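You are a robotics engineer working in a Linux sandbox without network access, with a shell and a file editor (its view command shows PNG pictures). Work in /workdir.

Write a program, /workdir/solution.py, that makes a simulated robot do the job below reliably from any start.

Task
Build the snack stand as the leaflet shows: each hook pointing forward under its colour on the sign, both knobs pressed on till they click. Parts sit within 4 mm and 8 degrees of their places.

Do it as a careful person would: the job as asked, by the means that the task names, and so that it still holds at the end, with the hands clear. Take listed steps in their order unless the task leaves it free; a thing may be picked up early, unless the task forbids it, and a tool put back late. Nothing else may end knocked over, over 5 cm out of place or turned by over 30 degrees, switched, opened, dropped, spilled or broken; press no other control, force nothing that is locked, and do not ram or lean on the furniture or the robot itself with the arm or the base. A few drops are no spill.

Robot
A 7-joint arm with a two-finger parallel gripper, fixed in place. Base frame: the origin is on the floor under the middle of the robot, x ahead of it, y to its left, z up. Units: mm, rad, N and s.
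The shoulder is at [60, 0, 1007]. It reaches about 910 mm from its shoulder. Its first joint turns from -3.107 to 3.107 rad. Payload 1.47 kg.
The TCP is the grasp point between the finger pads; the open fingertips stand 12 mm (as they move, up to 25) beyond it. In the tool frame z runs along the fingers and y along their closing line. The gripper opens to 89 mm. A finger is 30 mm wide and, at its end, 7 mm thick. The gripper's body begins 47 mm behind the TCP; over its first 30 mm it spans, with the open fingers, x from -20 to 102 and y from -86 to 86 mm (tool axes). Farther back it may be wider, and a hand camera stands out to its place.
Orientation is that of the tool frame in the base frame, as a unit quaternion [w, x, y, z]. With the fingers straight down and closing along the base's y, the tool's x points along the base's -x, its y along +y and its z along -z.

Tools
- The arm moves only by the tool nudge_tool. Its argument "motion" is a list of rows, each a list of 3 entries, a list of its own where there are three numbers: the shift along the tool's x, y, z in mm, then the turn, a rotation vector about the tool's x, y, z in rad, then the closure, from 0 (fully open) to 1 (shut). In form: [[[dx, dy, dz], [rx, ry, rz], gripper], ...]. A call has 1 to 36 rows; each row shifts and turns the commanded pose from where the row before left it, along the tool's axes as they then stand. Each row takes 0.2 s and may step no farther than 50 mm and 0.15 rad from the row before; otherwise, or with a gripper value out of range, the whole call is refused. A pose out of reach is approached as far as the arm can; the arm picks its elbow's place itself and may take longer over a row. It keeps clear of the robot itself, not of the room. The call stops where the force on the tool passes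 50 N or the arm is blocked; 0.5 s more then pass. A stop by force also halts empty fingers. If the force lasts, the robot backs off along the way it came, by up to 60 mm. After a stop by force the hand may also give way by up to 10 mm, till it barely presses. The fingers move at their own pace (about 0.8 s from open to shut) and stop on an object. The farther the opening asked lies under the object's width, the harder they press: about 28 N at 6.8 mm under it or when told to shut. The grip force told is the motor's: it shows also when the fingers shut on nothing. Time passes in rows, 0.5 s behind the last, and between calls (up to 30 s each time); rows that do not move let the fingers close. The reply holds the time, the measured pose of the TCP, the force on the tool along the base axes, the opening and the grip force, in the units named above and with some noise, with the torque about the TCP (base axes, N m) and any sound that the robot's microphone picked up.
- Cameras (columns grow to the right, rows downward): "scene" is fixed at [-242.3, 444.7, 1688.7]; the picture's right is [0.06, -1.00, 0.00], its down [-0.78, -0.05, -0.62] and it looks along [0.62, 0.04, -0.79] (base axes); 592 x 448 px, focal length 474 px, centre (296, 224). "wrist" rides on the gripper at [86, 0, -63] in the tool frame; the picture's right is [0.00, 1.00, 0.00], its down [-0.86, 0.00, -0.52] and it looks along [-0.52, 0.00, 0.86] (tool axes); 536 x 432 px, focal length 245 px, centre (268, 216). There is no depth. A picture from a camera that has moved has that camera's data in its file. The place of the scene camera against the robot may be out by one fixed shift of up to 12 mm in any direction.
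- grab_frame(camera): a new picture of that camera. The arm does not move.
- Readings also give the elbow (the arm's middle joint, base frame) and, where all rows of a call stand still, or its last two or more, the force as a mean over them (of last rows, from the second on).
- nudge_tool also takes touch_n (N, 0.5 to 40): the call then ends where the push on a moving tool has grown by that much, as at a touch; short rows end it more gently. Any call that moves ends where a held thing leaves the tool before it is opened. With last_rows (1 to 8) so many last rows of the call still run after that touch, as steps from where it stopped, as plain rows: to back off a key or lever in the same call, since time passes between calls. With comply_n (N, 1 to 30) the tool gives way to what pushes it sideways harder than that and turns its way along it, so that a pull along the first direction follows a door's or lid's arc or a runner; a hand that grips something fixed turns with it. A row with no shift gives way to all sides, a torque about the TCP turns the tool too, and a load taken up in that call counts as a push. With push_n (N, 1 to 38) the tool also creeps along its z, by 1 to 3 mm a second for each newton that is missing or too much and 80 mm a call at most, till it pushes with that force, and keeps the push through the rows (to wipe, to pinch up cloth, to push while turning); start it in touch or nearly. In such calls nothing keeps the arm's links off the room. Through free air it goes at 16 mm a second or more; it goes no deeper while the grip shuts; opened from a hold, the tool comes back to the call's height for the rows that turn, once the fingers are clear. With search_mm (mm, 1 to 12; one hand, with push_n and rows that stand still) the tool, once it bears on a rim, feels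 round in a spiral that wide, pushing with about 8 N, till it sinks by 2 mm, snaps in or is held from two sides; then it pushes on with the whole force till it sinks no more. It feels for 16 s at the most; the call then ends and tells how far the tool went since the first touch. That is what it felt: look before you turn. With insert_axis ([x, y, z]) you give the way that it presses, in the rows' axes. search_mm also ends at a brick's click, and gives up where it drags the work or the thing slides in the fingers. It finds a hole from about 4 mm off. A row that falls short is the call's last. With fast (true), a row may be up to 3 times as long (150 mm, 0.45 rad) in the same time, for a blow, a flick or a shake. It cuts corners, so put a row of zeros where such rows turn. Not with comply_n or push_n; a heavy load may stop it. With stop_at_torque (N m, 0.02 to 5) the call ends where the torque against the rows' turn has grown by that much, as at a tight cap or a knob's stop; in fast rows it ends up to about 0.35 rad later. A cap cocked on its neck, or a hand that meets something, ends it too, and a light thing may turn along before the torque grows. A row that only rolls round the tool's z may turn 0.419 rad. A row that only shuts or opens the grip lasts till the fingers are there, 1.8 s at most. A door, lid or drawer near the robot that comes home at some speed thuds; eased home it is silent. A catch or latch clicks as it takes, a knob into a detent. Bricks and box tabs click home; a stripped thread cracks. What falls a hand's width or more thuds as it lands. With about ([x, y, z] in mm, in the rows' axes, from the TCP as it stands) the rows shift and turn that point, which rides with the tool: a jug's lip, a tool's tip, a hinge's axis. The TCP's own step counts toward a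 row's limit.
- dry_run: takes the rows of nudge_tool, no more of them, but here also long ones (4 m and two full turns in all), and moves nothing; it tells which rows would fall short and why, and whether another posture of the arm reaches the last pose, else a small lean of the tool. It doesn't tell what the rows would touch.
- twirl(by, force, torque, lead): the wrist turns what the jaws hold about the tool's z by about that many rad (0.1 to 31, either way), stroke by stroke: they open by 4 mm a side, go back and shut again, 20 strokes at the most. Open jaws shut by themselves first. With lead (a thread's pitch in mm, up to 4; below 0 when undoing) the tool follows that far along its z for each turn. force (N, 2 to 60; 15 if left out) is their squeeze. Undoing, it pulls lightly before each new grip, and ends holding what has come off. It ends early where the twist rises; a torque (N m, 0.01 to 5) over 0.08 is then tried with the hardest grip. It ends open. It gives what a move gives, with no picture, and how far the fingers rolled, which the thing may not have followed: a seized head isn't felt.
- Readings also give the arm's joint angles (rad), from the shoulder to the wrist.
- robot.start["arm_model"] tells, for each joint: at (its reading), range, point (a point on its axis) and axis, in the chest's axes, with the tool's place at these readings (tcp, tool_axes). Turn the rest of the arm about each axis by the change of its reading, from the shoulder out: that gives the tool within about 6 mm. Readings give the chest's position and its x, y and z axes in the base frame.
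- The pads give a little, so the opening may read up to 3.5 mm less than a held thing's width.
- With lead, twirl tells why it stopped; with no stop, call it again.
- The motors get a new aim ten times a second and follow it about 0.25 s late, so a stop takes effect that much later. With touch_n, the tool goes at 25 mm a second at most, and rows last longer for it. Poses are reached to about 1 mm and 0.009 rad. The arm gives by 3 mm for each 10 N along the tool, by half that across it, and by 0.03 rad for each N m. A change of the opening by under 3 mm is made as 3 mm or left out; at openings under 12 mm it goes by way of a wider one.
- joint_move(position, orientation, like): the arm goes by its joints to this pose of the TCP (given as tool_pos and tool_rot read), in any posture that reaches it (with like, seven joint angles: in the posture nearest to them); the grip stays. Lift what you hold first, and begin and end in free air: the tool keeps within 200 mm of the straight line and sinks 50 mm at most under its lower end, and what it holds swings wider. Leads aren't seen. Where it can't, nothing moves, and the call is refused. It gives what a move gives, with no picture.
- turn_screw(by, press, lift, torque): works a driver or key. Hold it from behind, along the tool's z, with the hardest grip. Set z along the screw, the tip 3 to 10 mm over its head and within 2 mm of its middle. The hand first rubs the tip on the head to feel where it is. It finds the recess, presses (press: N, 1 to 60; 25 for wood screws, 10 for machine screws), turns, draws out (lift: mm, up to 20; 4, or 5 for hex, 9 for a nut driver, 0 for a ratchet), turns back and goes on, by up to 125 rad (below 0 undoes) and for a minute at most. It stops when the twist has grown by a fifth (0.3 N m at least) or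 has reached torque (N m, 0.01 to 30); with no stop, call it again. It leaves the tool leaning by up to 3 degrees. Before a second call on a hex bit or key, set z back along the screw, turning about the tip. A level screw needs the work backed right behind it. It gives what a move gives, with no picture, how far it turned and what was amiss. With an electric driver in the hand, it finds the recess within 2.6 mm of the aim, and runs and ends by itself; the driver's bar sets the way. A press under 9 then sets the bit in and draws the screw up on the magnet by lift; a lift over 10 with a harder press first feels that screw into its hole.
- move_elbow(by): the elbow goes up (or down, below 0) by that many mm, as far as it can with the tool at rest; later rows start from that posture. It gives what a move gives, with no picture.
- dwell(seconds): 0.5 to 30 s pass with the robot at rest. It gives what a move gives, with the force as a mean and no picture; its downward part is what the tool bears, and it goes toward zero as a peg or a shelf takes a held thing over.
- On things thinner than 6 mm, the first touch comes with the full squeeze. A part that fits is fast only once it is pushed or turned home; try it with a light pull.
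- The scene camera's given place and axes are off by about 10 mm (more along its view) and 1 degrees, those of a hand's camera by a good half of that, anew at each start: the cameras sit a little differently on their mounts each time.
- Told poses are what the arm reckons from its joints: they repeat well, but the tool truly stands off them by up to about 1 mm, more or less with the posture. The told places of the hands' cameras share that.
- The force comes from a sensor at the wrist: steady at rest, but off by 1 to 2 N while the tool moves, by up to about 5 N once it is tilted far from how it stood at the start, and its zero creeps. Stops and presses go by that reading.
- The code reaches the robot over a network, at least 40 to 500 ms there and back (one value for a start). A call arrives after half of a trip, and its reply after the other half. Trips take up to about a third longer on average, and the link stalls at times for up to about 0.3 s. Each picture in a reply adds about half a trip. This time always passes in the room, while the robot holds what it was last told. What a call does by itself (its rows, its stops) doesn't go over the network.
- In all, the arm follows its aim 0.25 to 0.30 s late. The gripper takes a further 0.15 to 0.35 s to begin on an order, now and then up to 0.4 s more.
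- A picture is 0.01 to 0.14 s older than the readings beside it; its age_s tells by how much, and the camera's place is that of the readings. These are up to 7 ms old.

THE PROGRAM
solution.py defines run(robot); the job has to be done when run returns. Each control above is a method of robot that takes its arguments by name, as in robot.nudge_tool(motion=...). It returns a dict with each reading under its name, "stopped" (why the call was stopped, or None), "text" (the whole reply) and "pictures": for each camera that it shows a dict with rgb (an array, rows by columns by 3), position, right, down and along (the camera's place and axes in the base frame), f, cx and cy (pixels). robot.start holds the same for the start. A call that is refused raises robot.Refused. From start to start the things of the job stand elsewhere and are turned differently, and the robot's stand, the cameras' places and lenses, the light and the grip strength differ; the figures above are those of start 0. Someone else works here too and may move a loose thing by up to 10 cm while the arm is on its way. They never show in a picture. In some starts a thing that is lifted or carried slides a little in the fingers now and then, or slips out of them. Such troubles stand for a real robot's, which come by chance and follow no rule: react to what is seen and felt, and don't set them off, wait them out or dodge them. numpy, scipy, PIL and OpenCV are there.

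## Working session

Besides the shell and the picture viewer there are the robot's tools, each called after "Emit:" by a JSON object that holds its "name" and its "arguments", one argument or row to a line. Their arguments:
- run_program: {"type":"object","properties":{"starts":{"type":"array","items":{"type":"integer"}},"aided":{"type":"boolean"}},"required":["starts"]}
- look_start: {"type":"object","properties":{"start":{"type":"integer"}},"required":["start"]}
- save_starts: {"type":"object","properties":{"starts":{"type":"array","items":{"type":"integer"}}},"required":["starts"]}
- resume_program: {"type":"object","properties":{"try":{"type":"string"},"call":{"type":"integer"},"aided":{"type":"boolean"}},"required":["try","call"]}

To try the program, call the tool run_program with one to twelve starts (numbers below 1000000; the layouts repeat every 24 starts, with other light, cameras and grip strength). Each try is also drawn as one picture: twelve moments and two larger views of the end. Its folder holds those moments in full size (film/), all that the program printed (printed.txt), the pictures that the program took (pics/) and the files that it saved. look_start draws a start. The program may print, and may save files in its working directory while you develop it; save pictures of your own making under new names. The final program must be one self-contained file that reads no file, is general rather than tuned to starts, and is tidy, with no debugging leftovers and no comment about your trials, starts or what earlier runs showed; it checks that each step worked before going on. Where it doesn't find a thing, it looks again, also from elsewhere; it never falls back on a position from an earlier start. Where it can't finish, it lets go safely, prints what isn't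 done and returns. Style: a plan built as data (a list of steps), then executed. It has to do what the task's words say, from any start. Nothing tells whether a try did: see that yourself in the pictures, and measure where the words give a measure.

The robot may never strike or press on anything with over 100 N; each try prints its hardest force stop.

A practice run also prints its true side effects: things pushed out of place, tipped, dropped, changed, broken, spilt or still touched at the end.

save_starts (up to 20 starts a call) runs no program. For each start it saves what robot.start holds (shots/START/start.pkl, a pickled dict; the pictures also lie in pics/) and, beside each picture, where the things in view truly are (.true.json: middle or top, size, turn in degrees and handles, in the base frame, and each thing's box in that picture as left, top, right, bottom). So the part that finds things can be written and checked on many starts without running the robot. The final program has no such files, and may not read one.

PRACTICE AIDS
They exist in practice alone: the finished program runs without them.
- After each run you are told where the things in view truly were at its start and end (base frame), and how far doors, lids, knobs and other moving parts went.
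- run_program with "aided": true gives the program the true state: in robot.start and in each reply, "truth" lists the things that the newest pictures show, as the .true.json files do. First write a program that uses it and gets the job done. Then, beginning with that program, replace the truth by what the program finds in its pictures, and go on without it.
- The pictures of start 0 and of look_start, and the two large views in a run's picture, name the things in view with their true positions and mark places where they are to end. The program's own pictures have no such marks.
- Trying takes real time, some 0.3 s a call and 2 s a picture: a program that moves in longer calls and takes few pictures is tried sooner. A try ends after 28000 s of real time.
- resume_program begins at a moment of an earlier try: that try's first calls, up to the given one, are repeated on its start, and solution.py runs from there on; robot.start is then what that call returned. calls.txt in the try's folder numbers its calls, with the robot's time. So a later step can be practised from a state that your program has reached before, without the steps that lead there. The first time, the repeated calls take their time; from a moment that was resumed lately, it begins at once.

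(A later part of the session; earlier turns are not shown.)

```bash
cd /workdir/dev; cat p3_vision.py p4_scan.py
```

```text
# ---------------------------------------------------------------- seeing

def sample(image, pixels, order=cv2.INTER_LINEAR):
    return cv2.remap(image, np.asarray(pixels, np.float32), None, order, borderMode=cv2.BORDER_REPLICATE)


def slopes_of(image):
    return [cv2.Scharr(image, -1, *way, scale=1 / 32) for way in ((1, 0), (0, 1))]


def clearness_of(across, along, gain):
    """From 0 to 1: how surely a picture that changes so, across and along a line, has an edge there."""
    clear = np.maximum(across - 1.2 * along, 0) * gain
    return clear ** 2 / (clear ** 2 + 1)


@dataclass(eq=False)
class Body:
    """A shape at a pose in the room or, when held, in the tool frame."""
    shape: Shape
    pose: np.ndarray
    held: bool = False

    def seen_in(self, view):
        return view.tool @ self.pose if self.held else self.pose

    @property
    def middle(self):
        return apply(self.pose, self.shape.middle)

    @property
    def hull(self):
        return self.shape.hull.at(self.pose)


@dataclass(eq=False)
class Mount:
    """How a camera truly sits, in the frame in which it is said to sit."""
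    pose: np.ndarray = field(default_factory=frame)


class Camera:
    """A camera at some moment, with the tool's pose and opening at that moment."""

    def __init__(self, picture, mount, tool, opening):
        axes = np.array([picture[k] for k in ("right", "down", "along")], float).T
        self.told = frame(picture["position"], Rotation.from_matrix(axes).as_matrix())
        self.focal, self.centre = float(picture["f"]), np.array([picture["cx"], picture["cy"]]) - 0.5
        self.size = np.array(np.shape(picture["rgb"])[1::-1])
        self.mount, self.tool = mount, tool
        self.hand = Body(Shape([], rough=HAND_BODY + fingers(opening - 1, opening + 2)), frame(), True)

    @property
    def pose(self):
        return self.told @ self.mount.pose

    @property
    def eye(self):
        return self.pose[:3, 3]

    def carried_to(self, tool):
        moved = copy.copy(self)
        moved.tool, moved.told = tool, tool @ inverse(self.tool) @ self.told
        return moved

    def project(self, points):
        local = apply(inverse(self.pose), points)
        return local[..., :2] / np.maximum(local[..., 2:], 1e-3) * self.focal + self.centre

    def on_level(self, pixels, height):
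        flat = (pixels - self.centre) / self.focal
        rays = np.concatenate([flat, np.ones_like(flat[..., :1])], -1) @ self.pose[:3, :3].T
        return self.eye + rays * (height - self.eye[2]) / np.minimum(rays[..., 2:], -1e-3)

    def shows(self, points, others=()):
        """Which of the points lie in the picture, hidden neither by the hand nor by the others."""
        pixels = self.project(points)
        clear = ((pixels > 3) & (pixels < self.size - 4)).all(1)
        for body in [self.hand, *others]:
            into = inverse(body.seen_in(self))
            clear[clear] = ~body.shape.hides(apply(into, points[clear]), apply(into, self.eye))
        return clear


class View(Camera):
    """A camera with its picture."""

    def __init__(self, picture, mount, tool, opening):
        super().__init__(picture, mount, tool, opening)
        self.rgb = np.asarray(picture["rgb"], np.float32)
        self.soft = cv2.GaussianBlur(self.rgb, (0, 0), 0.8)
        self.gain = 1 / (0.035 * cv2.GaussianBlur(self.rgb.mean(2), (0, 0), 5) + 1.2)
        self.slopes = slopes_of(self.soft)

    def edges(self, body, others=(), spacing=3.0):
        """The body's visible edge points: in the room, in the picture, and their normals there."""
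        pose = body.seen_in(self)
        points, tangents = body.shape.outline(apply(inverse(pose), self.eye), spacing / self.focal)
        points, tangents = apply(pose, points), tangents @ pose[:3, :3].T
        clear = self.shows(points, [body, *(o for o in others if o is not body)])
        points, tangents = points[clear], tangents[clear]
        pixels = self.project(points)
        along = unit(self.project(points + 0.1 * tangents) - pixels)
        return points, pixels, along[:, ::-1] * [1, -1]

    def crossings(self, pixels, normals, reach):
        """Offsets along the normals at which the picture has edges, and their clearness."""
        steps = np.arange(-reach - 1, reach + 2.0)
        lines = pixels[:, None] + steps[:, None] * normals[:, None]
        gx, gy = (sample(s, lines, cv2.INTER_CUBIC) for s in self.slopes)
        nx, ny = normals[:, 0, None, None], normals[:, 1, None, None]
        across, along = (np.sqrt((g ** 2).mean(2)) for g in (gx * nx + gy * ny, gx * ny - gy * nx))
        before, here, after = across[:, :-2], across[:, 1:-1], across[:, 2:]
        offsets = steps[1:-1] + np.clip((after - before) / (4 * here - 2 * (before + after) + 1e-9), -0.5, 0.5)
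        clearness = clearness_of(here, along[:, 1:-1], sample(self.gain, pixels[:, None]))
        return offsets, (here >= before) * (here > after) * clearness

    def sensitivity(self, points, normals, pivot, axes):
        """Pixels moved along the normals for a shift along, and a turn about, the axes."""
        local = apply(inverse(self.pose), points)
        push = np.c_[normals, -dot(normals, local[:, :2]) / local[:, 2]] * (self.focal / local[:, 2:])
        push = push @ self.pose[:3, :3].T
        return np.c_[push @ axes, np.cross(points - pivot, push) @ axes]


class Freedom:
    """How far a body or a mount may be off: shifts (mm) and turns (rad) in axes at a pivot."""

    def __init__(self, owner, shifts=(0, 0, 0), turns=(0, 0, 0), pivot=(0, 0, 0), axes=None):
        self.owner, self.start = owner, owner.pose
        self.hub = frame(apply(owner.pose, pivot), owner.pose[:3, :3] if axes is None else axes)
        spread = np.r_[shifts, turns].astype(float)
        self.spread = np.diag(spread)[:, spread > 0]

    def set(self, amounts):
        step = self.spread @ amounts
        self.owner.pose = self.hub @ frame(step[:3], turn(step[3:])) @ inverse(self.hub) @ self.start
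        self.pivot = apply(self.hub, step[:3])

    def effect(self, view, body, points, normals):
        if self.owner is view.mount:
            base, sign = view.told, -1
        else:
            base, sign = view.tool if body.held else frame(), self.owner is body
        axes = base[:3, :3] @ self.hub[:3, :3]
        return sign * view.sensitivity(points, normals, apply(base, self.pivot), axes) @ self.spread


def agreement(moves, offsets, clearness, blur):
    return clearness * np.exp(-0.5 * ((offsets - moves[:, None]) / blur) ** 2)


def settle(slopes, offsets, clearness, known, step, blurs):
    """Robust least squares from a first step; gives the step and how well the edges then agree."""
    for blur in blurs:
        votes = agreement(slopes @ step, offsets, clearness, blur)
        total = votes.sum(1) + 1e-9
        weighted = slopes.T * (total / (total + 0.5) / blur ** 2)
        step = np.linalg.solve(weighted @ slopes + np.eye(len(step)),
                               weighted @ ((votes * offsets).sum(1) / total) - known)
    score = agreement(slopes @ step, offsets, clearness, blurs[-1]).max(1).sum()
    return step, score - 0.5 * norm(known + step) ** 2


def promising_steps(slopes, offsets, clearness, reach, count):
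    """The best of many trial steps, scored against widened edges."""
    blur = max(1.2, reach / 8)
    grid = np.arange(-reach - 1, reach + 2)
    table = np.stack([agreement(np.full(len(slopes), g), offsets, clearness, blur).max(1) for g in grid], 1)
    table[:, [0, -1]] = 0
    rows = np.arange(0, len(slopes), 1 + len(slopes) // 500)
    random = np.random.default_rng(0)
    steps = np.zeros((1, slopes.shape[1]))
    for width in (1.0, 0.4, 0.15):
        seeds = steps[random.integers(len(steps), size=1500)]
        steps = np.vstack([steps, seeds + width * random.normal(size=seeds.shape)])
        cells = np.clip(np.rint(steps @ slopes[rows].T).astype(int) + reach + 1, 0, len(grid) - 1)
        steps = steps[np.argsort(0.5 * (steps ** 2).sum(1) - table[rows, cells].sum(1))[:40]]
    return steps[::len(steps) // count], blur


def fit(views, bodies, freedoms, others=(), reach=8):
    """Moves what is free until the bodies' edges lie on those of the pictures."""
    sizes = np.cumsum([f.spread.shape[1] for f in freedoms])
    amounts = np.zeros(sizes[-1])
    for span in (reach, 4, 3, 0):
        for freedom, part in zip(freedoms, np.split(amounts, sizes[:-1])):
            freedom.set(part)
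        found = []
        for view in views if span else ():
            for body in bodies:
                points, pixels, normals = view.edges(body, [*bodies, *others])
                if len(points):
                    slopes = np.hstack([f.effect(view, body, points, normals) for f in freedoms])
                    found.append((slopes, *view.crossings(pixels, normals, span)))
        if not found:
            break
        slopes, offsets, clearness = (np.vstack(column) for column in zip(*found))
        steps, blurs = [0 * amounts], [1.2, 0.9, 0.8, 0.8]
        if span > 4:
            steps, blur = promising_steps(slopes, offsets, clearness, span, 5)
            blurs = np.geomspace(blur, 1.0, 6)
        tries = [settle(slopes, offsets, clearness, amounts, step, blurs) for step in steps]
        amounts = amounts + max(tries, key=lambda t: t[1])[0]


def support(views, body, others=()):
    """The share of a body's visible edges that the pictures bear out, and the count of points."""
    marks = [np.zeros(0)]
    for view in views:
        points, pixels, normals = view.edges(body, others)
        if len(points):
            marks.append(agreement(np.zeros(len(points)), *view.crossings(pixels, normals, 2), 0.8).max(1))
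    marks = np.concatenate(marks)
    return marks.sum() / (len(marks) + 5), len(marks)


# ---------------------------------------------------------------- searching pictures

DIRECTIONS, LAYER, UNSEEN = 8, 6.0, 0.15


def unexplained(view, known, height):
    """A mask of the picture: 1 where a level shows, away from the edges of the known bodies."""
    grid = np.dstack(np.meshgrid(*(np.arange(1.5, n, 4) for n in view.size)))
    free = view.shows(view.on_level(grid, height).reshape(-1, 3), known).reshape(grid.shape[:2])
    mask = cv2.resize(free.astype(np.float32), tuple(view.size), interpolation=cv2.INTER_NEAREST)
    for body in known:
        _, pixels, normals = view.edges(body, known)
        dashes = pixels[:, None] + normals[:, None, ::-1] * [[4, -4], [-4, 4]]
        cv2.polylines(mask, list(np.rint(dashes).astype(np.int32)), False, 0, 3)
    return mask


def edge_sheet(views, masks, points, pool):
    """How clearly each of a grid of points lies on an edge, for each direction of the edge's normal."""
    total, weight = 0.1 * UNSEEN, 0.1
    widen = np.ones((pool | 1, pool | 1), np.uint8)
    for view, mask in zip(views, masks):
        pixels = view.project(points)
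        gx, gy = slopes_of(sample(view.soft, pixels))
        xx, xy, yy = (cv2.transform(a * b, np.full((1, 3), 1 / 3)) for a, b in ((gx, gx), (gx, gy), (gy, gy)))
        gain, seen = sample(view.gain, pixels), sample(mask, pixels)
        layers = []
        for k in range(DIRECTIONS):
            cos, sin = math.cos(k * math.pi / DIRECTIONS), math.sin(k * math.pi / DIRECTIONS)
            power = xx * cos ** 2 + xy * (2 * cos * sin) + yy * sin ** 2
            across, along = np.sqrt(np.abs(power)), np.sqrt(np.abs(xx + yy - power))
            line = np.zeros((3, 3), np.uint8)
            line[1 + round(sin), 1 + round(cos)] = line[1 - round(sin), 1 - round(cos)] = 1
            ridge = (across >= cv2.dilate(across, line)) * clearness_of(across, along, gain) * seen
            layers.append(cv2.dilate(ridge, widen)[::pool, ::pool])
        total, weight = total + np.array(layers), weight + cv2.dilate(seen, widen)[::pool, ::pool]
    return total / weight


def plan_view(shape, rest, spacing, most=80):
    """Edge points and their tangents, of a shape that lies in a rest pose and is seen from above."""
    eye = apply(inverse(rest), 1e4 * UP)
    points, tangents = shape.outline(eye, spacing / 1e4)
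    seen = np.nonzero(~shape.hides(points, eye))[0]
    seen = seen[np.linspace(0, len(seen) - 1, min(most, len(seen))).astype(int)]
    return apply(rest, points[seen]), tangents[seen] @ rest[:3, :3].T


def scan(views, known, shape, rests, base, area, cell, pool=2, relief=ground, count=3):
    """The likeliest poses, with their scores, of a shape that rests within an area of the base frame."""
    step = cell * pool
    rim = math.ceil(shape.radius / step) + 1
    low, high = np.array(area, float)
    columns, rows = ((high - low) // step + 1).astype(int)
    grid = np.dstack(np.meshgrid(*(np.arange(-rim * pool, (n + rim) * pool) * cell for n in (columns, rows)), 0.0))
    grid[..., :2] += low
    grid[..., 2] = relief(grid)
    masks = [unexplained(view, known, base[2, 3] + 8) for view in views]
    sheets, found = {}, []
    for rest in rests:
        points, tangents = plan_view(shape, rest, cell)
        layers = np.rint(points[:, 2] / LAYER).astype(int)
        for layer in set(layers) - set(sheets):
            sheets[layer] = edge_sheet(views, masks, apply(base, grid + layer * LAYER * UP), pool)
        best, best_yaw = np.zeros((2, rows, columns), np.float32)
        for yaw in around(max(24, round(4 * shape.radius / step))):
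            cells = np.rint(apply(spin(yaw), points)[:, :2] / step).astype(int) + rim
            normals = np.arctan2(tangents[:, 1], tangents[:, 0]) + yaw + math.pi / 2
            ways = np.rint(normals / math.pi * DIRECTIONS).astype(int) % DIRECTIONS
            score = np.zeros_like(best)
            for layer, way, (x, y) in zip(layers, ways, cells):
                score += sheets[layer][way, y:y + rows, x:x + columns]
            best_yaw[score > best] = yaw
            best = np.maximum(best, score)
        for _ in range(count):
            y, x = np.unravel_index(best.argmax(), best.shape)
            place = frame(grid[(y + rim) * pool, (x + rim) * pool]) @ spin(best_yaw[y, x])
            found.append((best[y, x] / len(points), base @ place @ rest))
            cv2.circle(best, (int(x), int(y)), round(max(16, shape.radius / 4) / step), 0, -1)
    return sorted(found, key=lambda f: -f[0])
```

```bash
cd /workdir/dev; cat p5_plan.py p6_arm.py
```

```text
# ---------------------------------------------------------------- the arm's reach

SHOULDER = np.array([60.0, 0.0, 1007.0])
UPPER_ARM, FOREARM, FOREARM_KINK, WRIST_OFFSET, HAND_LENGTH = 297.6, 351.1, 0.2225, 76.0, 246.8
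FOREARM_HULL = Shape([Turned((0, 0, 0), [(-260, 60), (50, 60)])]).hull


def forearm_of(tools):
    """The forearm's frames with the elbow up: at the wrist, z along the forearm, x its upper side."""
    z = tools[..., :3, 2]
    hub = tools[..., :3, 3] - HAND_LENGTH * z - SHOULDER
    wrist = hub
    for _ in range(4):
        span, out = norm(wrist), unit(wrist * [1, 1, 0])
        cos = (span ** 2 + FOREARM ** 2 - UPPER_ARM ** 2) / (2 * span * FOREARM)
        pitch = (np.arcsin(wrist[..., 2] / span) - np.arccos(np.clip(cos, -1, 1)) - FOREARM_KINK)[..., None]
        along, top = np.cos(pitch) * out + np.sin(pitch) * UP, np.cos(pitch) * UP - np.sin(pitch) * out
        way = np.where(dot(z, top) > 0, -1, 1)[..., None]
        wrist = hub - WRIST_OFFSET * unit(way * (along - dot(along, z)[..., None] * z) + 0.02 * top)
    frames = np.array(tools)
    frames[..., :3, :] = np.stack([top, np.cross(along, top), along, wrist + SHOULDER], -1)
    return frames


def strain(tools):
    """How awkward poses of the tool are for the arm: 0 is easy, inf is out of the question."""
    forearm = forearm_of(tools)
    wrist = forearm[..., :3, 3] - SHOULDER
    span, berth = norm(wrist), norm(np.maximum(wrist, [-np.inf, -np.inf, 0])) + 0.3 * np.minimum(wrist[..., 2], 0)
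    up, aside, along = np.moveaxis((tools[..., None, :3, 2] @ forearm[..., :3, :3])[..., 0, :], -1, 0)
    twist = np.arctan2(np.abs(aside), np.abs(up) + 0.1)
    bend = np.copysign(np.arccos(np.clip(along, -1, 1)), -up)
    roll = np.arccos(np.clip(dot((tools - forearm)[..., :3, 3], tools[..., :3, 0]) / WRIST_OFFSET, -1, 1))
    raised = np.where(twist < 1, -bend, 0)
    cost = sum(np.maximum(excess, 0) ** 2 for excess in (
        (span - 590) / 50, (300 - berth) / 130, twist / 1.2, (0.5 - np.abs(bend)) / 0.7, (raised - 0.8) / 0.7,
        (roll - 1.5) / 1.4))
    return np.where((span < 644) & (berth > 150) & (raised < 1.55) & (roll < 3), cost, np.inf)


def tilt_of(tools):
    return np.arccos(np.clip(-tools[..., 2, 2], -1, 1))


class World:
    """What the arm has to keep clear of. The slabs count as a little lower: fingers may come close to them."""

    def __init__(self, board, bodies):
        self.board = board
        self.things = sum((body.hull for body in bodies), FIXTURES.hull.at(board))
        self.hull = self.things + SLABS.hull.at(shifted(board, -2 * UP))

    def room(self, hull, tools, far=20.0):
        """The gap that a hull in the tool frame and the forearm keep, at each of the poses."""
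        return np.minimum(hull.gaps(tools, self.hull, far), FOREARM_HULL.gaps(forearm_of(tools), self.hull, far))

    def heights(self, poses, points):
        """How high points that are carried to each of the poses stand over the ground."""
        poses = inverse(self.board) @ poses
        local = points @ poses[..., :3, :3].swapaxes(-1, -2) + poses[..., None, :3, 3]
        return local[..., 2] - ground(local)

    def clear_height(self, shape, pose, room=4.0):
        """How far a part has to rise from a pose to be clear of all else."""
        heights = np.arange(0.0, 160, 2)
        gaps = shape.hull.gaps(np.array([shifted(pose, h * UP) for h in heights]), self.hull)
        return heights[np.argmax(np.r_[gaps[:-1], room] >= room)]


# ---------------------------------------------------------------- grips

APPROACH, STANDOFF, JAW_ROOM, HAND_ROOM = 45, 10, 12, 3.0
PAD_SPOTS = [((aside, 0, depth), cost + abs(aside) / 25) for aside in (0, -7, 7)
             for depth, cost in ((17, 0), (12, 0.1), (9, 0.3), (6, 0.9))]


@dataclass(eq=False)
class Pinch:
    """A spot of a part that the pads may close on, and the side that the camera had best be on."""
    point: tuple
    across: np.ndarray
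    width: float
    cost: float = 0.0
    camera: tuple = (0, 0, 0)
    angles: int = 24

    def hull(self, room=JAW_ROOM, back=0):
        return hand_hull(self.width, self.width + room, back)

    def grips(self, shape):
        """Poses of the tool in the part's frame, and their costs."""
        hub = frame(self.point, turn(swing(Y, self.across)))
        ways = np.array([hub @ spin(flip) @ spin(angle, Y) for flip in around(2)
                         for angle in around(self.angles)])
        spots = np.array([frame(spot - finger_reach(self.width) * UP) for spot, _ in PAD_SPOTS])
        grips = (ways[:, None] @ spots).reshape(-1, 4, 4)
        costs = self.cost + np.tile([cost for _, cost in PAD_SPOTS], len(ways)) - grips[:, :3, 0] @ self.camera
        clear = hand_hull(self.width + 6, self.width + JAW_ROOM, APPROACH).gaps(grips, shape.hull) > 2
        return grips[clear], costs[clear]


@dataclass(eq=False)
class Kind:
    """A kind of part. Ups point up as it lies; twins are the turns that leave it the same."""
    name: str
    shape: Shape
    weight: float
    balance: tuple
    pinches: list
    ups: list
    twins: np.ndarray = field(default_factory=lambda: frame()[None])

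    @cached_property
    def grips(self):
        return [(pinch, *pinch.grips(self.shape)) for pinch in self.pinches]

    @cached_property
    def rests(self):
        """How it may lie on a level at height 0, with its middle over the origin."""
        poses = [frame(axes=turn(swing(unit(up), UP))) for up in self.ups]
        return [shifted(pose, -np.r_[apply(pose, self.shape.middle)[:2], apply(pose, self.shape.corners)[:, 2].min()])
                for pose in poses]


ROUND = np.array([spin(angle) for angle in around(48)])
END_FOR_END = np.array([spin(a) @ over for a in around(2)
                        for over in (frame(), frame(RAIL_HEIGHT * UP) @ spin(math.pi, X))])


def bar_pinches(*sections):
    """Pinches along a bar, for each (height, way across, width, cost); the camera is best over the nearer end."""
    return [Pinch((x, 0, z), across, width, cost + abs(abs(x) - 39) / 60, X * np.sign(x) * 0.25)
            for x in (-39, 39, 0, -70, 70, -98, 98) for z, across, width, cost in sections]


POSTS = Kind("post", POST, 1.2, (0, 0, 100),
             [Pinch((0, 0, 228), Y, 8), Pinch((0, 0, 135), Y, 15.6, 0.3), Pinch((0, 0, 100), Y, 15.6, 0.4)],
             [X], ROUND)
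RAILS = Kind("rail", RAIL, 1.5, (0, 0, 11),
             bar_pinches((6, Y, 8.4, 0), (16, Y, 8.4, 0), (11, UP, RAIL_HEIGHT, 0.5)), [UP, Y], END_FOR_END)
HOOKS = Kind("hook", HOOK, 0.3, (0, -6, -13),
             [Pinch((x, 0, -4), Y, 19.2, abs(x) / 10) for x in (0, -5, 5)] + [Pinch((0, 0, -8), X, 21.6, 0.5)],
             [X, -X, -Y, (0, 0.08, 1), (0, 0.1, -1)])
SIGNS = Kind("sign", SIGN, 0.7, (0, 0, 42),
             bar_pinches((50, Y, 4.8, 0), (35, Y, 4.8, 0.2), (45, UP, 49, 0.5)), [UP, -Y, Y])
KNOBS = Kind("knob", KNOB, 0.1, (0, 0, 17), [Pinch((0, 0, 18), Y, 22.6, angles=48)], [X, UP, -UP, (1, 0, -1)], ROUND)


def handling(kind, pinch, grips, places, world, rise):
    """The tool's poses and their costs, for each grip on the part at each place and up from there."""
    tools = places @ grips[:, None]
    lever = places[:, :3, :3] @ np.subtract(kind.balance, pinch.point)
    torque = kind.weight * dot(np.cross(lever, UP), tools[..., :3, 1])
    tips = np.array([(x, y * (pinch.width / 2 + 13), finger_reach(pinch.width)) for x in (-15, 15) for y in (-1, 1)])
    left = (tilt_of(tools) < 1.7) & (world.heights(tools, tips).min(-1) > 0.5)
    costs = np.where(left, 0.4 * tilt_of(tools) ** 2 + (torque / 110) ** 2, np.inf)
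    costs[left] += np.max([strain(at) for at in (tools[left], tools[left] @ frame(-APPROACH * UP),
                                                 shifted(tools[left], rise * UP))], 0)
    costs[costs > np.sort(costs, 1)[:, :8].max(1, keepdims=True)] = np.inf
    gaps = np.full(costs.shape, np.inf)
    for height in np.linspace(0, rise, 2 + int(rise / 40)):
        left = np.isfinite(costs) & (gaps > HAND_ROOM)
        hand = pinch.hull(back=APPROACH * (height == 0))
        gaps[left] = np.minimum(gaps[left], world.room(hand, shifted(tools[left], height * UP), 12))
    return tools, np.where(gaps > HAND_ROOM, costs + (1 - np.minimum(gaps, 12) / 12) ** 2, np.inf)


@dataclass
class Transfer:
    """A way to take a part from where it is to a goal."""
    cost: float = np.inf
    pinch: Pinch = None
    grip: np.ndarray = None
    take: np.ndarray = None
    goal: np.ndarray = None


def cost_of(transfer):
    return transfer.cost


def best_transfer(kind, pose, goals, world):
    rises = [world.clear_height(kind.shape, at) + STANDOFF for at in (pose, goals[0])]
    best = Transfer()
    for pinch, grips, costs in kind.grips:
        if costs.min(initial=np.inf) < best.cost:
            takes, taking = handling(kind, pinch, grips, pose @ kind.twins, world, rises[0])
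            rows = np.nonzero(costs + taking.min(1) < best.cost)[0]
            putting = handling(kind, pinch, grips[rows], goals, world, rises[1])[1]
            for row, put in zip(rows, putting):
                total = costs[row] + taking[row].min() + put.min()
                if total < best.cost:
                    best = Transfer(total, pinch, grips[row], takes[row, taking[row].argmin()], goals[put.argmin()])
    return best


def halts(kind, rest, world):
    """Free places on the board where a part may be put down in a rest pose."""
    spots = itertools.product((-100, -55, -130), (0, 100, -100, -300, 300))
    poses = np.array([frame((x, y, 3)) @ spin(yaw) @ rest for y, x in spots for yaw in around(8)])
    flat = np.array([(ground(apply(pose, kind.shape.corners)) == 0).all() for pose in poses])
    poses = world.board @ poses[flat]
    gaps = kind.shape.hull.gaps(poses, world.things, 45)
    return poses[np.argsort(-gaps, kind="stable")[:min(8, (gaps > 15).sum())]]


def best_detour(kind, pose, goals, world, later, extra=()):
    """A transfer to the halt from which the goals are easiest to reach in a later world; its cost is of both."""
    places = [*(place for rest in kind.rests for place in halts(kind, rest, world)), *extra]
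    best = Transfer()
    for first in sorted((best_transfer(kind, pose, place[None], world) for place in places), key=cost_of):
        if first.cost < best.cost:
            first.cost += 1 + min(best_transfer(kind, first.goal, goals, later).cost, 30)
            best = min(best, first, key=cost_of)
    return best


# ---------------------------------------------------------------- routes and viewpoints

ROUTE_ROOM = 16.0


def lean_and_roll(tool):
    """The tool's swing from straight down, and its camera's bearing against that of the arm."""
    lean = swing(-UP, tool[:3, 2])
    heading = bearing_of(tool[:3, 3] - SHOULDER)
    return np.r_[lean, heading + wrap(bearing_of(turn(-lean) @ tool[:3, 0]) - heading)]


def between(start, end, stride):
    """Poses from start to end; the roll goes the way that keeps the last joint in its range."""
    first, last = lean_and_roll(start), lean_and_roll(end)
    if abs(wrap(last[3] - first[3])) < 0.3:
        last[3] = first[3] + wrap(last[3] - first[3])
    way = end[:3, 3] - start[:3, 3]
    count = max(1, math.ceil(max(norm(way) / stride, norm(last - first) / 0.1)))
    shares = np.arange(1, count + 1)[:, None] / count
    angles = first + shares * (last - first)
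    poses = np.tile(start, (count, 1, 1))
    poses[:, :3, :3] = turn(angles[:, :3]) @ turn(angles[:, 3:] * UP) @ FINGERS_DOWN
    return shifted(poses, shares * way)


def distance(a, b, lever=150):
    """How far apart poses are, with their turn counted at the end of a lever."""
    return norm(a[..., :3, 3] - b[..., :3, 3]) + lever * norm(rotvec(inverse(a) @ b))


def ways_out(pose, board):
    """Ways up and towards the board's front from a pose: their lengths and their corners."""
    depth = apply(inverse(board), pose[:3, 3])[1]
    for rise, ahead in itertools.product((0, 30, 70, 130, 210, 300), {max(depth + y, 0) for y in (-1e3, 10, 100, 170)}):
        for first in {rise, min(rise, 15) if ahead else rise}:
            shifts = [0 * UP, first * UP, first * UP - ahead * board[:3, 1], rise * UP - ahead * board[:3, 1]]
            yield 1.2 * rise + ahead + (first < rise), [shifted(pose, by) for by in shifts]


def route(start, end, hull, world):
    """The corners of the shortest clear way, which may rise and go round by the front; or None."""
    ends, known = [(pose, world.room(hull, pose)[0] - 1) for pose in (start, end)], {}

    def room_along(a, b):
        """The least gap on a straight leg, where it is less than the ends of the route account for."""
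        key = a.tobytes() + b.tobytes()
        if key not in known:
            poses = between(a, b, 14)
            due = np.min([gap + 0.2 * np.maximum(distance(pose, poses) - 35, 0) for pose, gap in ends], 0)
            easy = (np.isfinite(strain(poses)) | (distance(start, poses) < 60)).all()
            gaps = world.room(hull, poses) if easy else -np.inf * np.ones(len(poses))
            known[key] = gaps[gaps < due].min(initial=np.inf)
        return known[key]

    ways = []
    for (there, out), (again, back) in itertools.product(ways_out(start, world.board), ways_out(end, world.board)):
        a, b = out[-1], back[-1]
        length = there + again + norm(a[:3, 3] - b[:3, 3])
        ways.append((length, out, [a, b], back[::-1]))
        ways += [(length + 60, out, [a, frame(p[:3, 3], q[:3, :3]), b], back[::-1]) for p, q in ((a, b), (b, a))]
    ways.sort(key=lambda way: way[0])
    for room, (_, out, across, back) in itertools.product((ROUTE_ROOM, ROUTE_ROOM / 2), ways):
        if all(room_along(a, b) > room for part in (out, back, across) for a, b in itertools.pairwise(part)):
            return [b for a, b in itertools.pairwise(out + across + back) if distance(a, b) > 0.01] or [end]
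    return None


def viewpoints(camera, target, others, hull, world, nearest, earlier, side):
    """Poses of the tool that show a body well, from a side, and unlike the earlier eyes; best first."""
    lens, heading = inverse(camera.tool) @ camera.pose, bearing_of(target.middle - SHOULDER)
    tools, costs = [], []
    for roll, tilt, high, far in itertools.product(np.linspace(-1.5, 1.5, 7), (0, 0.3, 0.6, 0.9), (0, 0.35),
                                                   (1, 1.35, 1.8)):
        axes = tool_axes(heading + roll, tilt)
        spot = apply(lens, nearest * far * unit([0, -high, 1]))
        tools.append(frame(target.middle - axes @ spot, axes))
        sight = unit(axes @ (spot - lens[:3, 3]))
        novelty = min([norm(swing(target.middle - eye, sight)) for eye in earlier], default=0.9)
        costs.append(math.log(far) - min(novelty, 0.9) + (novelty < 0.1) + 3 * dot(sight, side))
    tools = np.array(tools)
    costs = np.where(world.room(hull, tools, 30) > 22, costs + strain(tools), np.inf)
    order = [k for k in np.argsort(costs)[:40] if np.isfinite(costs[k])]
    for k in order:
        there = camera.carried_to(tools[k])
        points = apply(target.pose, target.shape.outline(apply(inverse(target.pose), there.eye), 0.03)[0])
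        costs[k] += 3 * (1 - there.shows(points, others).mean())
    return [tools[k] for k in sorted(order, key=lambda k: costs[k])]


# ---------------------------------------------------------------- the arm

class Trouble(Exception):
    """A step did not go as it should."""


class FellShort(Trouble):
    """The arm could not take a pose."""


class Missing(Trouble):
    """A search of the whole table was in vain."""


def pose_in(reply):
    w, x, y, z = reply["tool_rot"]
    return frame(reply["tool_pos"], Rotation.from_quat([x, y, z, w]).as_matrix())


def blend(a, b, share):
    step = inverse(a) @ b
    return a @ frame(share * step[:3, 3], turn(share * rotvec(step)))


class Arm:
    """The robot's controls in terms of poses. Aim is the commanded pose, as well as it is known."""

    def __init__(self, robot):
        self.robot, self.closure = robot, 0.0
        self.mount, self.lens, self.bias = Mount(), None, frame()
        self.note(robot.start)
        self.aim = self.pose

    def note(self, reply):
        self.reply, self.pose = reply, pose_in(reply) @ self.bias
        self.opening, self.force = reply["opening"], np.array(reply["ft_force"], float)

    def run_rows(self, poses, **options):
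        """Tells whether the rows ran to their end; only a touch that was asked for may end them early."""
        steps = [inverse(a) @ b for a, b in zip([self.aim, *poses], poses)]
        rows = [[step[:3, 3].tolist(), rotvec(step).tolist(), self.closure] for step in steps]
        self.note(self.robot.nudge_tool(motion=rows, **options))
        stopped = self.reply["stopped"] or ""
        short = "out of reach" in self.reply["text"] or (not stopped and distance(self.pose, poses[-1]) > 20)
        self.aim = self.pose if stopped or short else blend(poses[-1], self.pose, 0.5)
        if stopped and "as much as was asked" not in stopped:
            raise Trouble(stopped)
        if short:
            raise FellShort("the arm fell short")
        return not stopped

    def move(self, *goals, stride=30.0, **options):
        """Goes through the goals in straight lines, with a pause at each corner."""
        poses = [self.aim]
        for goal in goals:
            poses += [*between(poses[-1], goal, stride), goal]
        return all(self.run_rows(poses[i:-1][:36], **options) for i in range(1, len(poses) - 1, 36))

    def line_up(self, goal, points, tolerance=0.8):
        """Trims the tool's pose till the points (tool frame) stand over their places at the goal."""
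        for _ in range(4):
            if norm((apply(self.pose, points) - apply(goal, points))[:, :2]).max() < tolerance:
                break
            self.move(goal, stride=8, touch_n=6)

    def swing_to(self, goal):
        """Goes by the joints to a pose, with the elbow up; tells whether it could."""
        x, y, z, w = Rotation.from_matrix(goal[:3, :3]).as_quat()
        joints = [bearing_of(goal[:3, 3] - SHOULDER), -0.3, 0, 2, 0, 1.3, 0]
        try:
            self.note(self.robot.joint_move(position=goal[:3, 3].tolist(), orientation=[w, x, y, z], like=joints))
        except self.robot.Refused:
            return False
        self.aim = self.pose
        return not self.reply["stopped"]

    def set_opening(self, opening):
        closure = float(np.clip(1 - opening / FULL_OPENING, 0, 1))
        if closure != self.closure:
            self.closure = closure
            self.run_rows([self.aim])

    def look(self):
        """A wrist picture. Its told place is finer than the tool's, so the tool's pose follows it."""
        view = View(self.robot.grab_frame(camera="wrist")["pictures"]["wrist"], self.mount, self.pose, self.opening)
        if self.lens is not None:
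            view.tool = view.told @ inverse(self.lens)
            change = inverse(self.pose) @ view.tool
            self.pose, self.aim, self.bias = view.tool, self.aim @ change, self.bias @ change
        return view
```

```bash
cd /workdir/dev; sed -n 1,290p p7_job.py
```

```text
# ---------------------------------------------------------------- the job

SURE, SEEN, FAINT, CHANCE = 0.5, 0.4, 0.28, 0.22
TABLE_AREA = np.array([(-560, -190), (560, 260)])
SWEEP = [(-290, -40), (0, -60), (290, -40), (-170, 120), (170, 120)]
HOPS = [(0, 0), (0, 1.3), (0, -1.3), (1.5, 0), (-1.5, 0), (0, 2.6), (0, -2.6)]
PATCH = Shape([Block((-130, -90, 0), (130, 90, 1))])


class Part(Body):
    """A part of the kit. Its pose is None while it is lost; views are those it was last seen in."""

    def __init__(self, kind, kept=None):
        super().__init__(kind.shape, None)
        self.kind, self.kept, self.views, self.fallen = kind, kept, [], False


@dataclass(eq=False)
class Seat:
    """A part's place in the stand. It goes on over the given points of other seats."""
    name: str
    part: Part
    spot: tuple
    over: list = field(default_factory=list)
    give: float = 0.0
    hue: float = None
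    filled: bool = False


def hue_of(views, points, others):
    """The hue, as an angle, that the points show in the views; None where none shows them."""
    colours = np.vstack([sample(view.soft, view.project(points)[None])[0][view.shows(points, others)]
                         for view in views])
    if len(colours) < len(points) / 2:
        return None
    red, green, blue = (colours / (colours.sum(1, keepdims=True) + 20)).mean(0)
    return math.atan2(math.sqrt(3) * (green - blue), 2 * red - green - blue)


def patch_of(xs, ys, zs):
    return np.array(list(itertools.product(xs, ys, zs)), float)


class Job:
    """What is known of the room, and the work done in it."""

    def __init__(self, robot, seats):
        self.robot, self.arm, self.seats = robot, Arm(robot), seats
        self.board = self.leaflet = self.camera = self.grasp = None
        self.overview = []

    # ------------------------------------------------------------ getting about

    @property
    def parts(self):
        return [seat.part for seat in self.seats]

    @property
    def held(self):
        return next((part for part in self.parts if part.held), None)

    def place(self, seat):
        return self.board.pose @ frame(seat.spot)

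    def others(self, part=None):
        """The board, the leaflet and all other parts whose poses are known."""
        return [self.board, self.leaflet, *(p for p in self.parts if p.pose is not None and p is not part)]

    def world(self, part=None):
        return World(self.board.pose, [body for body in self.others(part)[1:] if not body.held])

    def hand(self):
        opening = round(self.arm.opening)
        return hand_hull(opening, opening) + self.held.hull if self.held else hand_hull(opening, opening)

    def reach(self, goal):
        """Goes to a pose by a clear route; tells whether it got there."""
        for _ in range(3):
            corners = route(self.arm.pose, goal, self.hand(), self.world())
            with suppress(FellShort):
                return corners is not None and self.arm.move(*corners)
        return False

    def go(self, goal):
        if not self.reach(goal):
            raise Trouble("no clear way for the arm")

    def home(self):
        return self.board.pose @ frame((0, -60, 360), tool_axes(math.pi / 2, 0.45))

    def go_home(self):
        """Goes high over the board, and takes the posture with the elbow up."""
        self.go(self.home())
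        if np.abs(self.arm.reply["joint angles"][2:5:2]).max() > 0.7:
            self.arm.swing_to(self.home())

    # ------------------------------------------------------------ looking

    def look(self):
        self.camera = self.arm.look()
        return self.camera

    def look_at(self, body, earlier=(), others=None, side=np.zeros(3)):
        """A picture of a body from close by, and from another side than the earlier ones."""
        others = self.others(body) if others is None else others
        nearest = 140 + 0.8 * body.shape.radius
        eyes = [view.eye for view in earlier]
        for tool in viewpoints(self.camera, body, others, self.hand(), self.world(), nearest, eyes, side)[:8]:
            if self.reach(tool):
                return self.look()
        raise Trouble("no way to a viewpoint")

    def look_down(self, spot, earlier):
        return self.look_at(Body(PATCH, self.board.pose @ frame((*spot, 6))), earlier, self.others()[1:])

    def find_board(self, views, heights, area):
        guesses = [guess for z in heights for guess in
                   scan(views, [], BOARD_PLAN, [frame()], frame(z * UP), area, 4, 3, lambda points: 0)]
        boards = [Body(BOARD, pose) for _, pose in sorted(guesses, key=lambda guess: -guess[0])[:8]]
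        for board in boards:
            fit(views, [board], [Freedom(board, (15, 15, 20), (0.015, 0.015, 0.03))], reach=10)
        self.board = max(boards, key=lambda board: support(views, board)[0])
        self.board.pose = frame(self.board.pose[:3, 3]) @ spin(bearing_of(self.board.pose[:3, 0]))
        self.lay_out()

    def lay_out(self):
        """Takes the leaflet and the parts that have holders to be where the board has them."""
        self.leaflet = Body(LEAFLET, self.board.pose @ LEAFLET_AT)
        for part in self.parts:
            part.pose = part.kept and self.board.pose @ frame(part.kept)

    def calibrate(self, views, reach):
        """Fits the board's pose and the wrist camera's mount together."""
        freedoms = [Freedom(self.arm.mount, [6] * 3, [0.008] * 3), Freedom(self.board, [6] * 3, (0, 0, 0.01))]
        fit(views, [self.board], freedoms, self.others(), reach)
        self.lay_out()

    def survey(self):
        """Finds the board, first in the scene picture and then from all sides with the wrist camera."""
        scene = View(self.robot.grab_frame(camera="scene")["pictures"]["scene"], Mount(), self.arm.pose, FULL_OPENING)
        self.find_board([scene], range(660, 861, 30), [(-300, -800), (850, 800)])
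        self.arm.move(shifted(self.arm.pose, max(0, self.home()[2, 3] - self.arm.pose[2, 3]) * UP))
        self.arm.swing_to(self.home()) or self.arm.move(self.home())
        views, (*middle, height) = [self.look()], self.board.pose[:3, 3]
        self.find_board(views, height + np.arange(-40, 41, 20), np.add(middle, [[-90], [90]]))
        for spot in SWEEP + SWEEP[:3]:
            views.append(self.look_down(spot, views[1:]))
            self.calibrate(views, 16)
        self.calibrate(views, 5)
        if support(views, self.board, self.others())[0] < SEEN:
            raise Trouble("the board is not found")
        lenses = [inverse(view.tool) @ view.told for view in views]
        self.arm.lens = reduce(lambda mean, k: blend(mean, lenses[k], 1 / (k + 1)), range(len(lenses)), lenses[0])
        self.overview = views[1:]

    def refit(self, part, views, slack=2.5):
        """Fits a part that stands in the room; gives the share and the count of its edges that show."""
        size = np.ptp(part.shape.corners, axis=0)
        turns = np.minimum(0.12, 2 * slack / np.sqrt(dot(size, size) - size ** 2))
        fit(views, [part], [Freedom(part, [slack] * 3, turns, part.shape.middle)], self.others(part))
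        return support(views, part, self.others(part))

    def guesses(self, part, views, area):
        """Poses within an area where the views suggest a part, and where there is room for it."""
        found = scan(views, self.others(part), part.shape, part.kind.rests, self.board.pose, area, 1.5, count=4)
        return [pose for _, pose in found if part.shape.hull.gaps(pose, self.world(part).things)[0] > -5]

    def likeliest(self, part, views, poses, handicap=0.0):
        """Fits a part from each pose and keeps the best, the first being favoured; gives its support."""
        tries = []
        for part.pose in poses:
            share, count = self.refit(part, views)
            tries.append(((share - CHANCE - handicap * bool(tries)) * count, share, part.pose))
        _, share, part.pose = max(tries, key=lambda t: t[0])
        return share

    def identify(self, part):
        """Looks at where a part is thought to be; tells whether it is there or lies close by."""
        thought, expected, views = part.pose, bool(part.views), []
        area = apply(inverse(self.board.pose), part.middle)[:2] + [[-110], [110]]
        for _ in range(2):
            views.append(self.look_at(part, views))
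            views.append(self.look_at(part, views))
            share = self.likeliest(part, views, [thought])
            if share < SURE or not expected:
                poses = [thought, *self.guesses(part, views, area)[:5]]
                poses += [turned_about(pose, part.shape.middle, math.pi) for pose in poses]
                share = self.likeliest(part, views, poses, 0.08 * expected)
            if share > SEEN or (share < FAINT and not expected):
                break
        stayed = expected and norm(part.middle - apply(thought, part.shape.middle)) < 6
        part.views = views if share > (FAINT if stayed else SEEN) else []
        return bool(part.views)

    def locate(self, part):
        """Makes sure of a part's pose; where it is not as thought, searches the table."""
        self.arm.set_opening(FULL_OPENING)
        if part.pose is not None and self.identify(part):
            return
        tried = []
        for _ in range(3):
            part.pose, views, self.overview = None, self.overview, []
            if not views:
                self.go_home()
                for spot in SWEEP:
                    views.append(self.look_down(spot, views))
            fresh = (pose for pose in self.guesses(part, views, TABLE_AREA)
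                     if all(norm((pose - other)[:3, 3]) > 40 for other in tried))
            for part.pose in itertools.islice(fresh, 3):
                tried.append(part.pose)
                if self.identify(part):
                    self.overview = views
                    return
        part.pose = None
        raise Missing(f"a {part.kind.name} is not found")

    def take_stock(self):
        """Finds the loose parts."""
        for part in self.parts:
            if part.kept:
                part.views = self.overview
        for part in self.parts:
            if part.pose is None:
                self.locate(part)
        self.overview = []

    def read_sign(self):
        """Reads the colour of the sign's field over each hook's seat."""
        sign = next(part for part in self.parts if part.kind is SIGNS)
        seats, views = [seat for seat in self.seats if seat.part.kind is HOOKS], []
        self.locate(sign)
        for _ in range(4):
            views.append(self.look_at(sign, views, side=-sign.pose[:3, 1]))
            fields = [patch_of(seat.spot[0] + np.linspace(-30, 30, 9), [-3], (27, 44, 61)) for seat in seats]
            hues = [hue_of(views, apply(sign.pose, points), self.others()) for points in fields]
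            if None not in hues and all(abs(wrap(a - b)) > 0.35 for a, b in itertools.combinations(hues, 2)):
                for seat, hue in zip(seats, hues):
                    seat.hue = hue
                return
        raise Trouble("the sign's colours do not show")

    def seated(self, seat):
        """Whether a part, as last seen, sits in its seat."""
        part = seat.part
        if part.pose is None or part.held:
            return False
        off = inverse(self.place(seat)) @ part.pose @ part.kind.twins
        off[:, 2, 3] -= np.clip(off[:, 2, 3], 0, seat.give)
        return bool(((norm(off[:, :3, 3]) < 3.2) & (norm(rotvec(off)) < 0.14)).any())

    def check(self):
        """Looks the stand over; a part that is out of its seat has to be fitted again."""
        for seat in self.seats:
            if seat.filled:
                self.locate(seat.part)
                seat.filled = self.seated(seat)

    # ------------------------------------------------------------ handling

    def widest(self, pinch, tool, part):
        """An opening that leaves the fingers room, both to the part and to all else."""
        world, rooms = self.world(part), (JAW_ROOM + 16, JAW_ROOM + 8, JAW_ROOM)
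        least = min(world.room(pinch.hull(back=APPROACH), tool)[0] - 0.5, 8)
        return pinch.width + next(r for r in rooms if world.room(pinch.hull(r, APPROACH), tool)[0] > least)

    def approach(self, part, tool):
        """Goes to a pose close to a part, and makes sure that the part has not been moved meanwhile."""
        self.go(tool)
        before, view = part.middle, self.look()
        self.refit(part, [*part.views, view])
        if support([view], part, self.others(part))[0] < FAINT:
            if not self.identify(part) or norm(part.middle - before) > 5:
                raise Trouble(f"the {part.kind.name} is not where it was")
            self.go(tool)

    def pick(self, part, transfer):
        """Takes a part, and lifts it clear."""
        back, before = frame(-APPROACH * UP), part.pose
        opening = self.widest(transfer.pinch, transfer.take, part)
        self.arm.set_opening(opening)
        self.approach(part, transfer.take @ back)
        point = transfer.take @ inverse(transfer.grip) @ frame(transfer.pinch.point)
        take = shifted(transfer.take, ((part.pose @ inverse(before) @ point)[:3, 3] - point[:3, 3]) * [1, 1, 0.5])
        self.arm.move(take @ back)
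        if not self.arm.move(take, stride=4, touch_n=4) and distance(self.arm.pose, take) > 3:
            self.arm.move(take @ back)
            raise Trouble(f"the fingers met something on the way to the {part.kind.name}")
        self.arm.set_opening(0)
```

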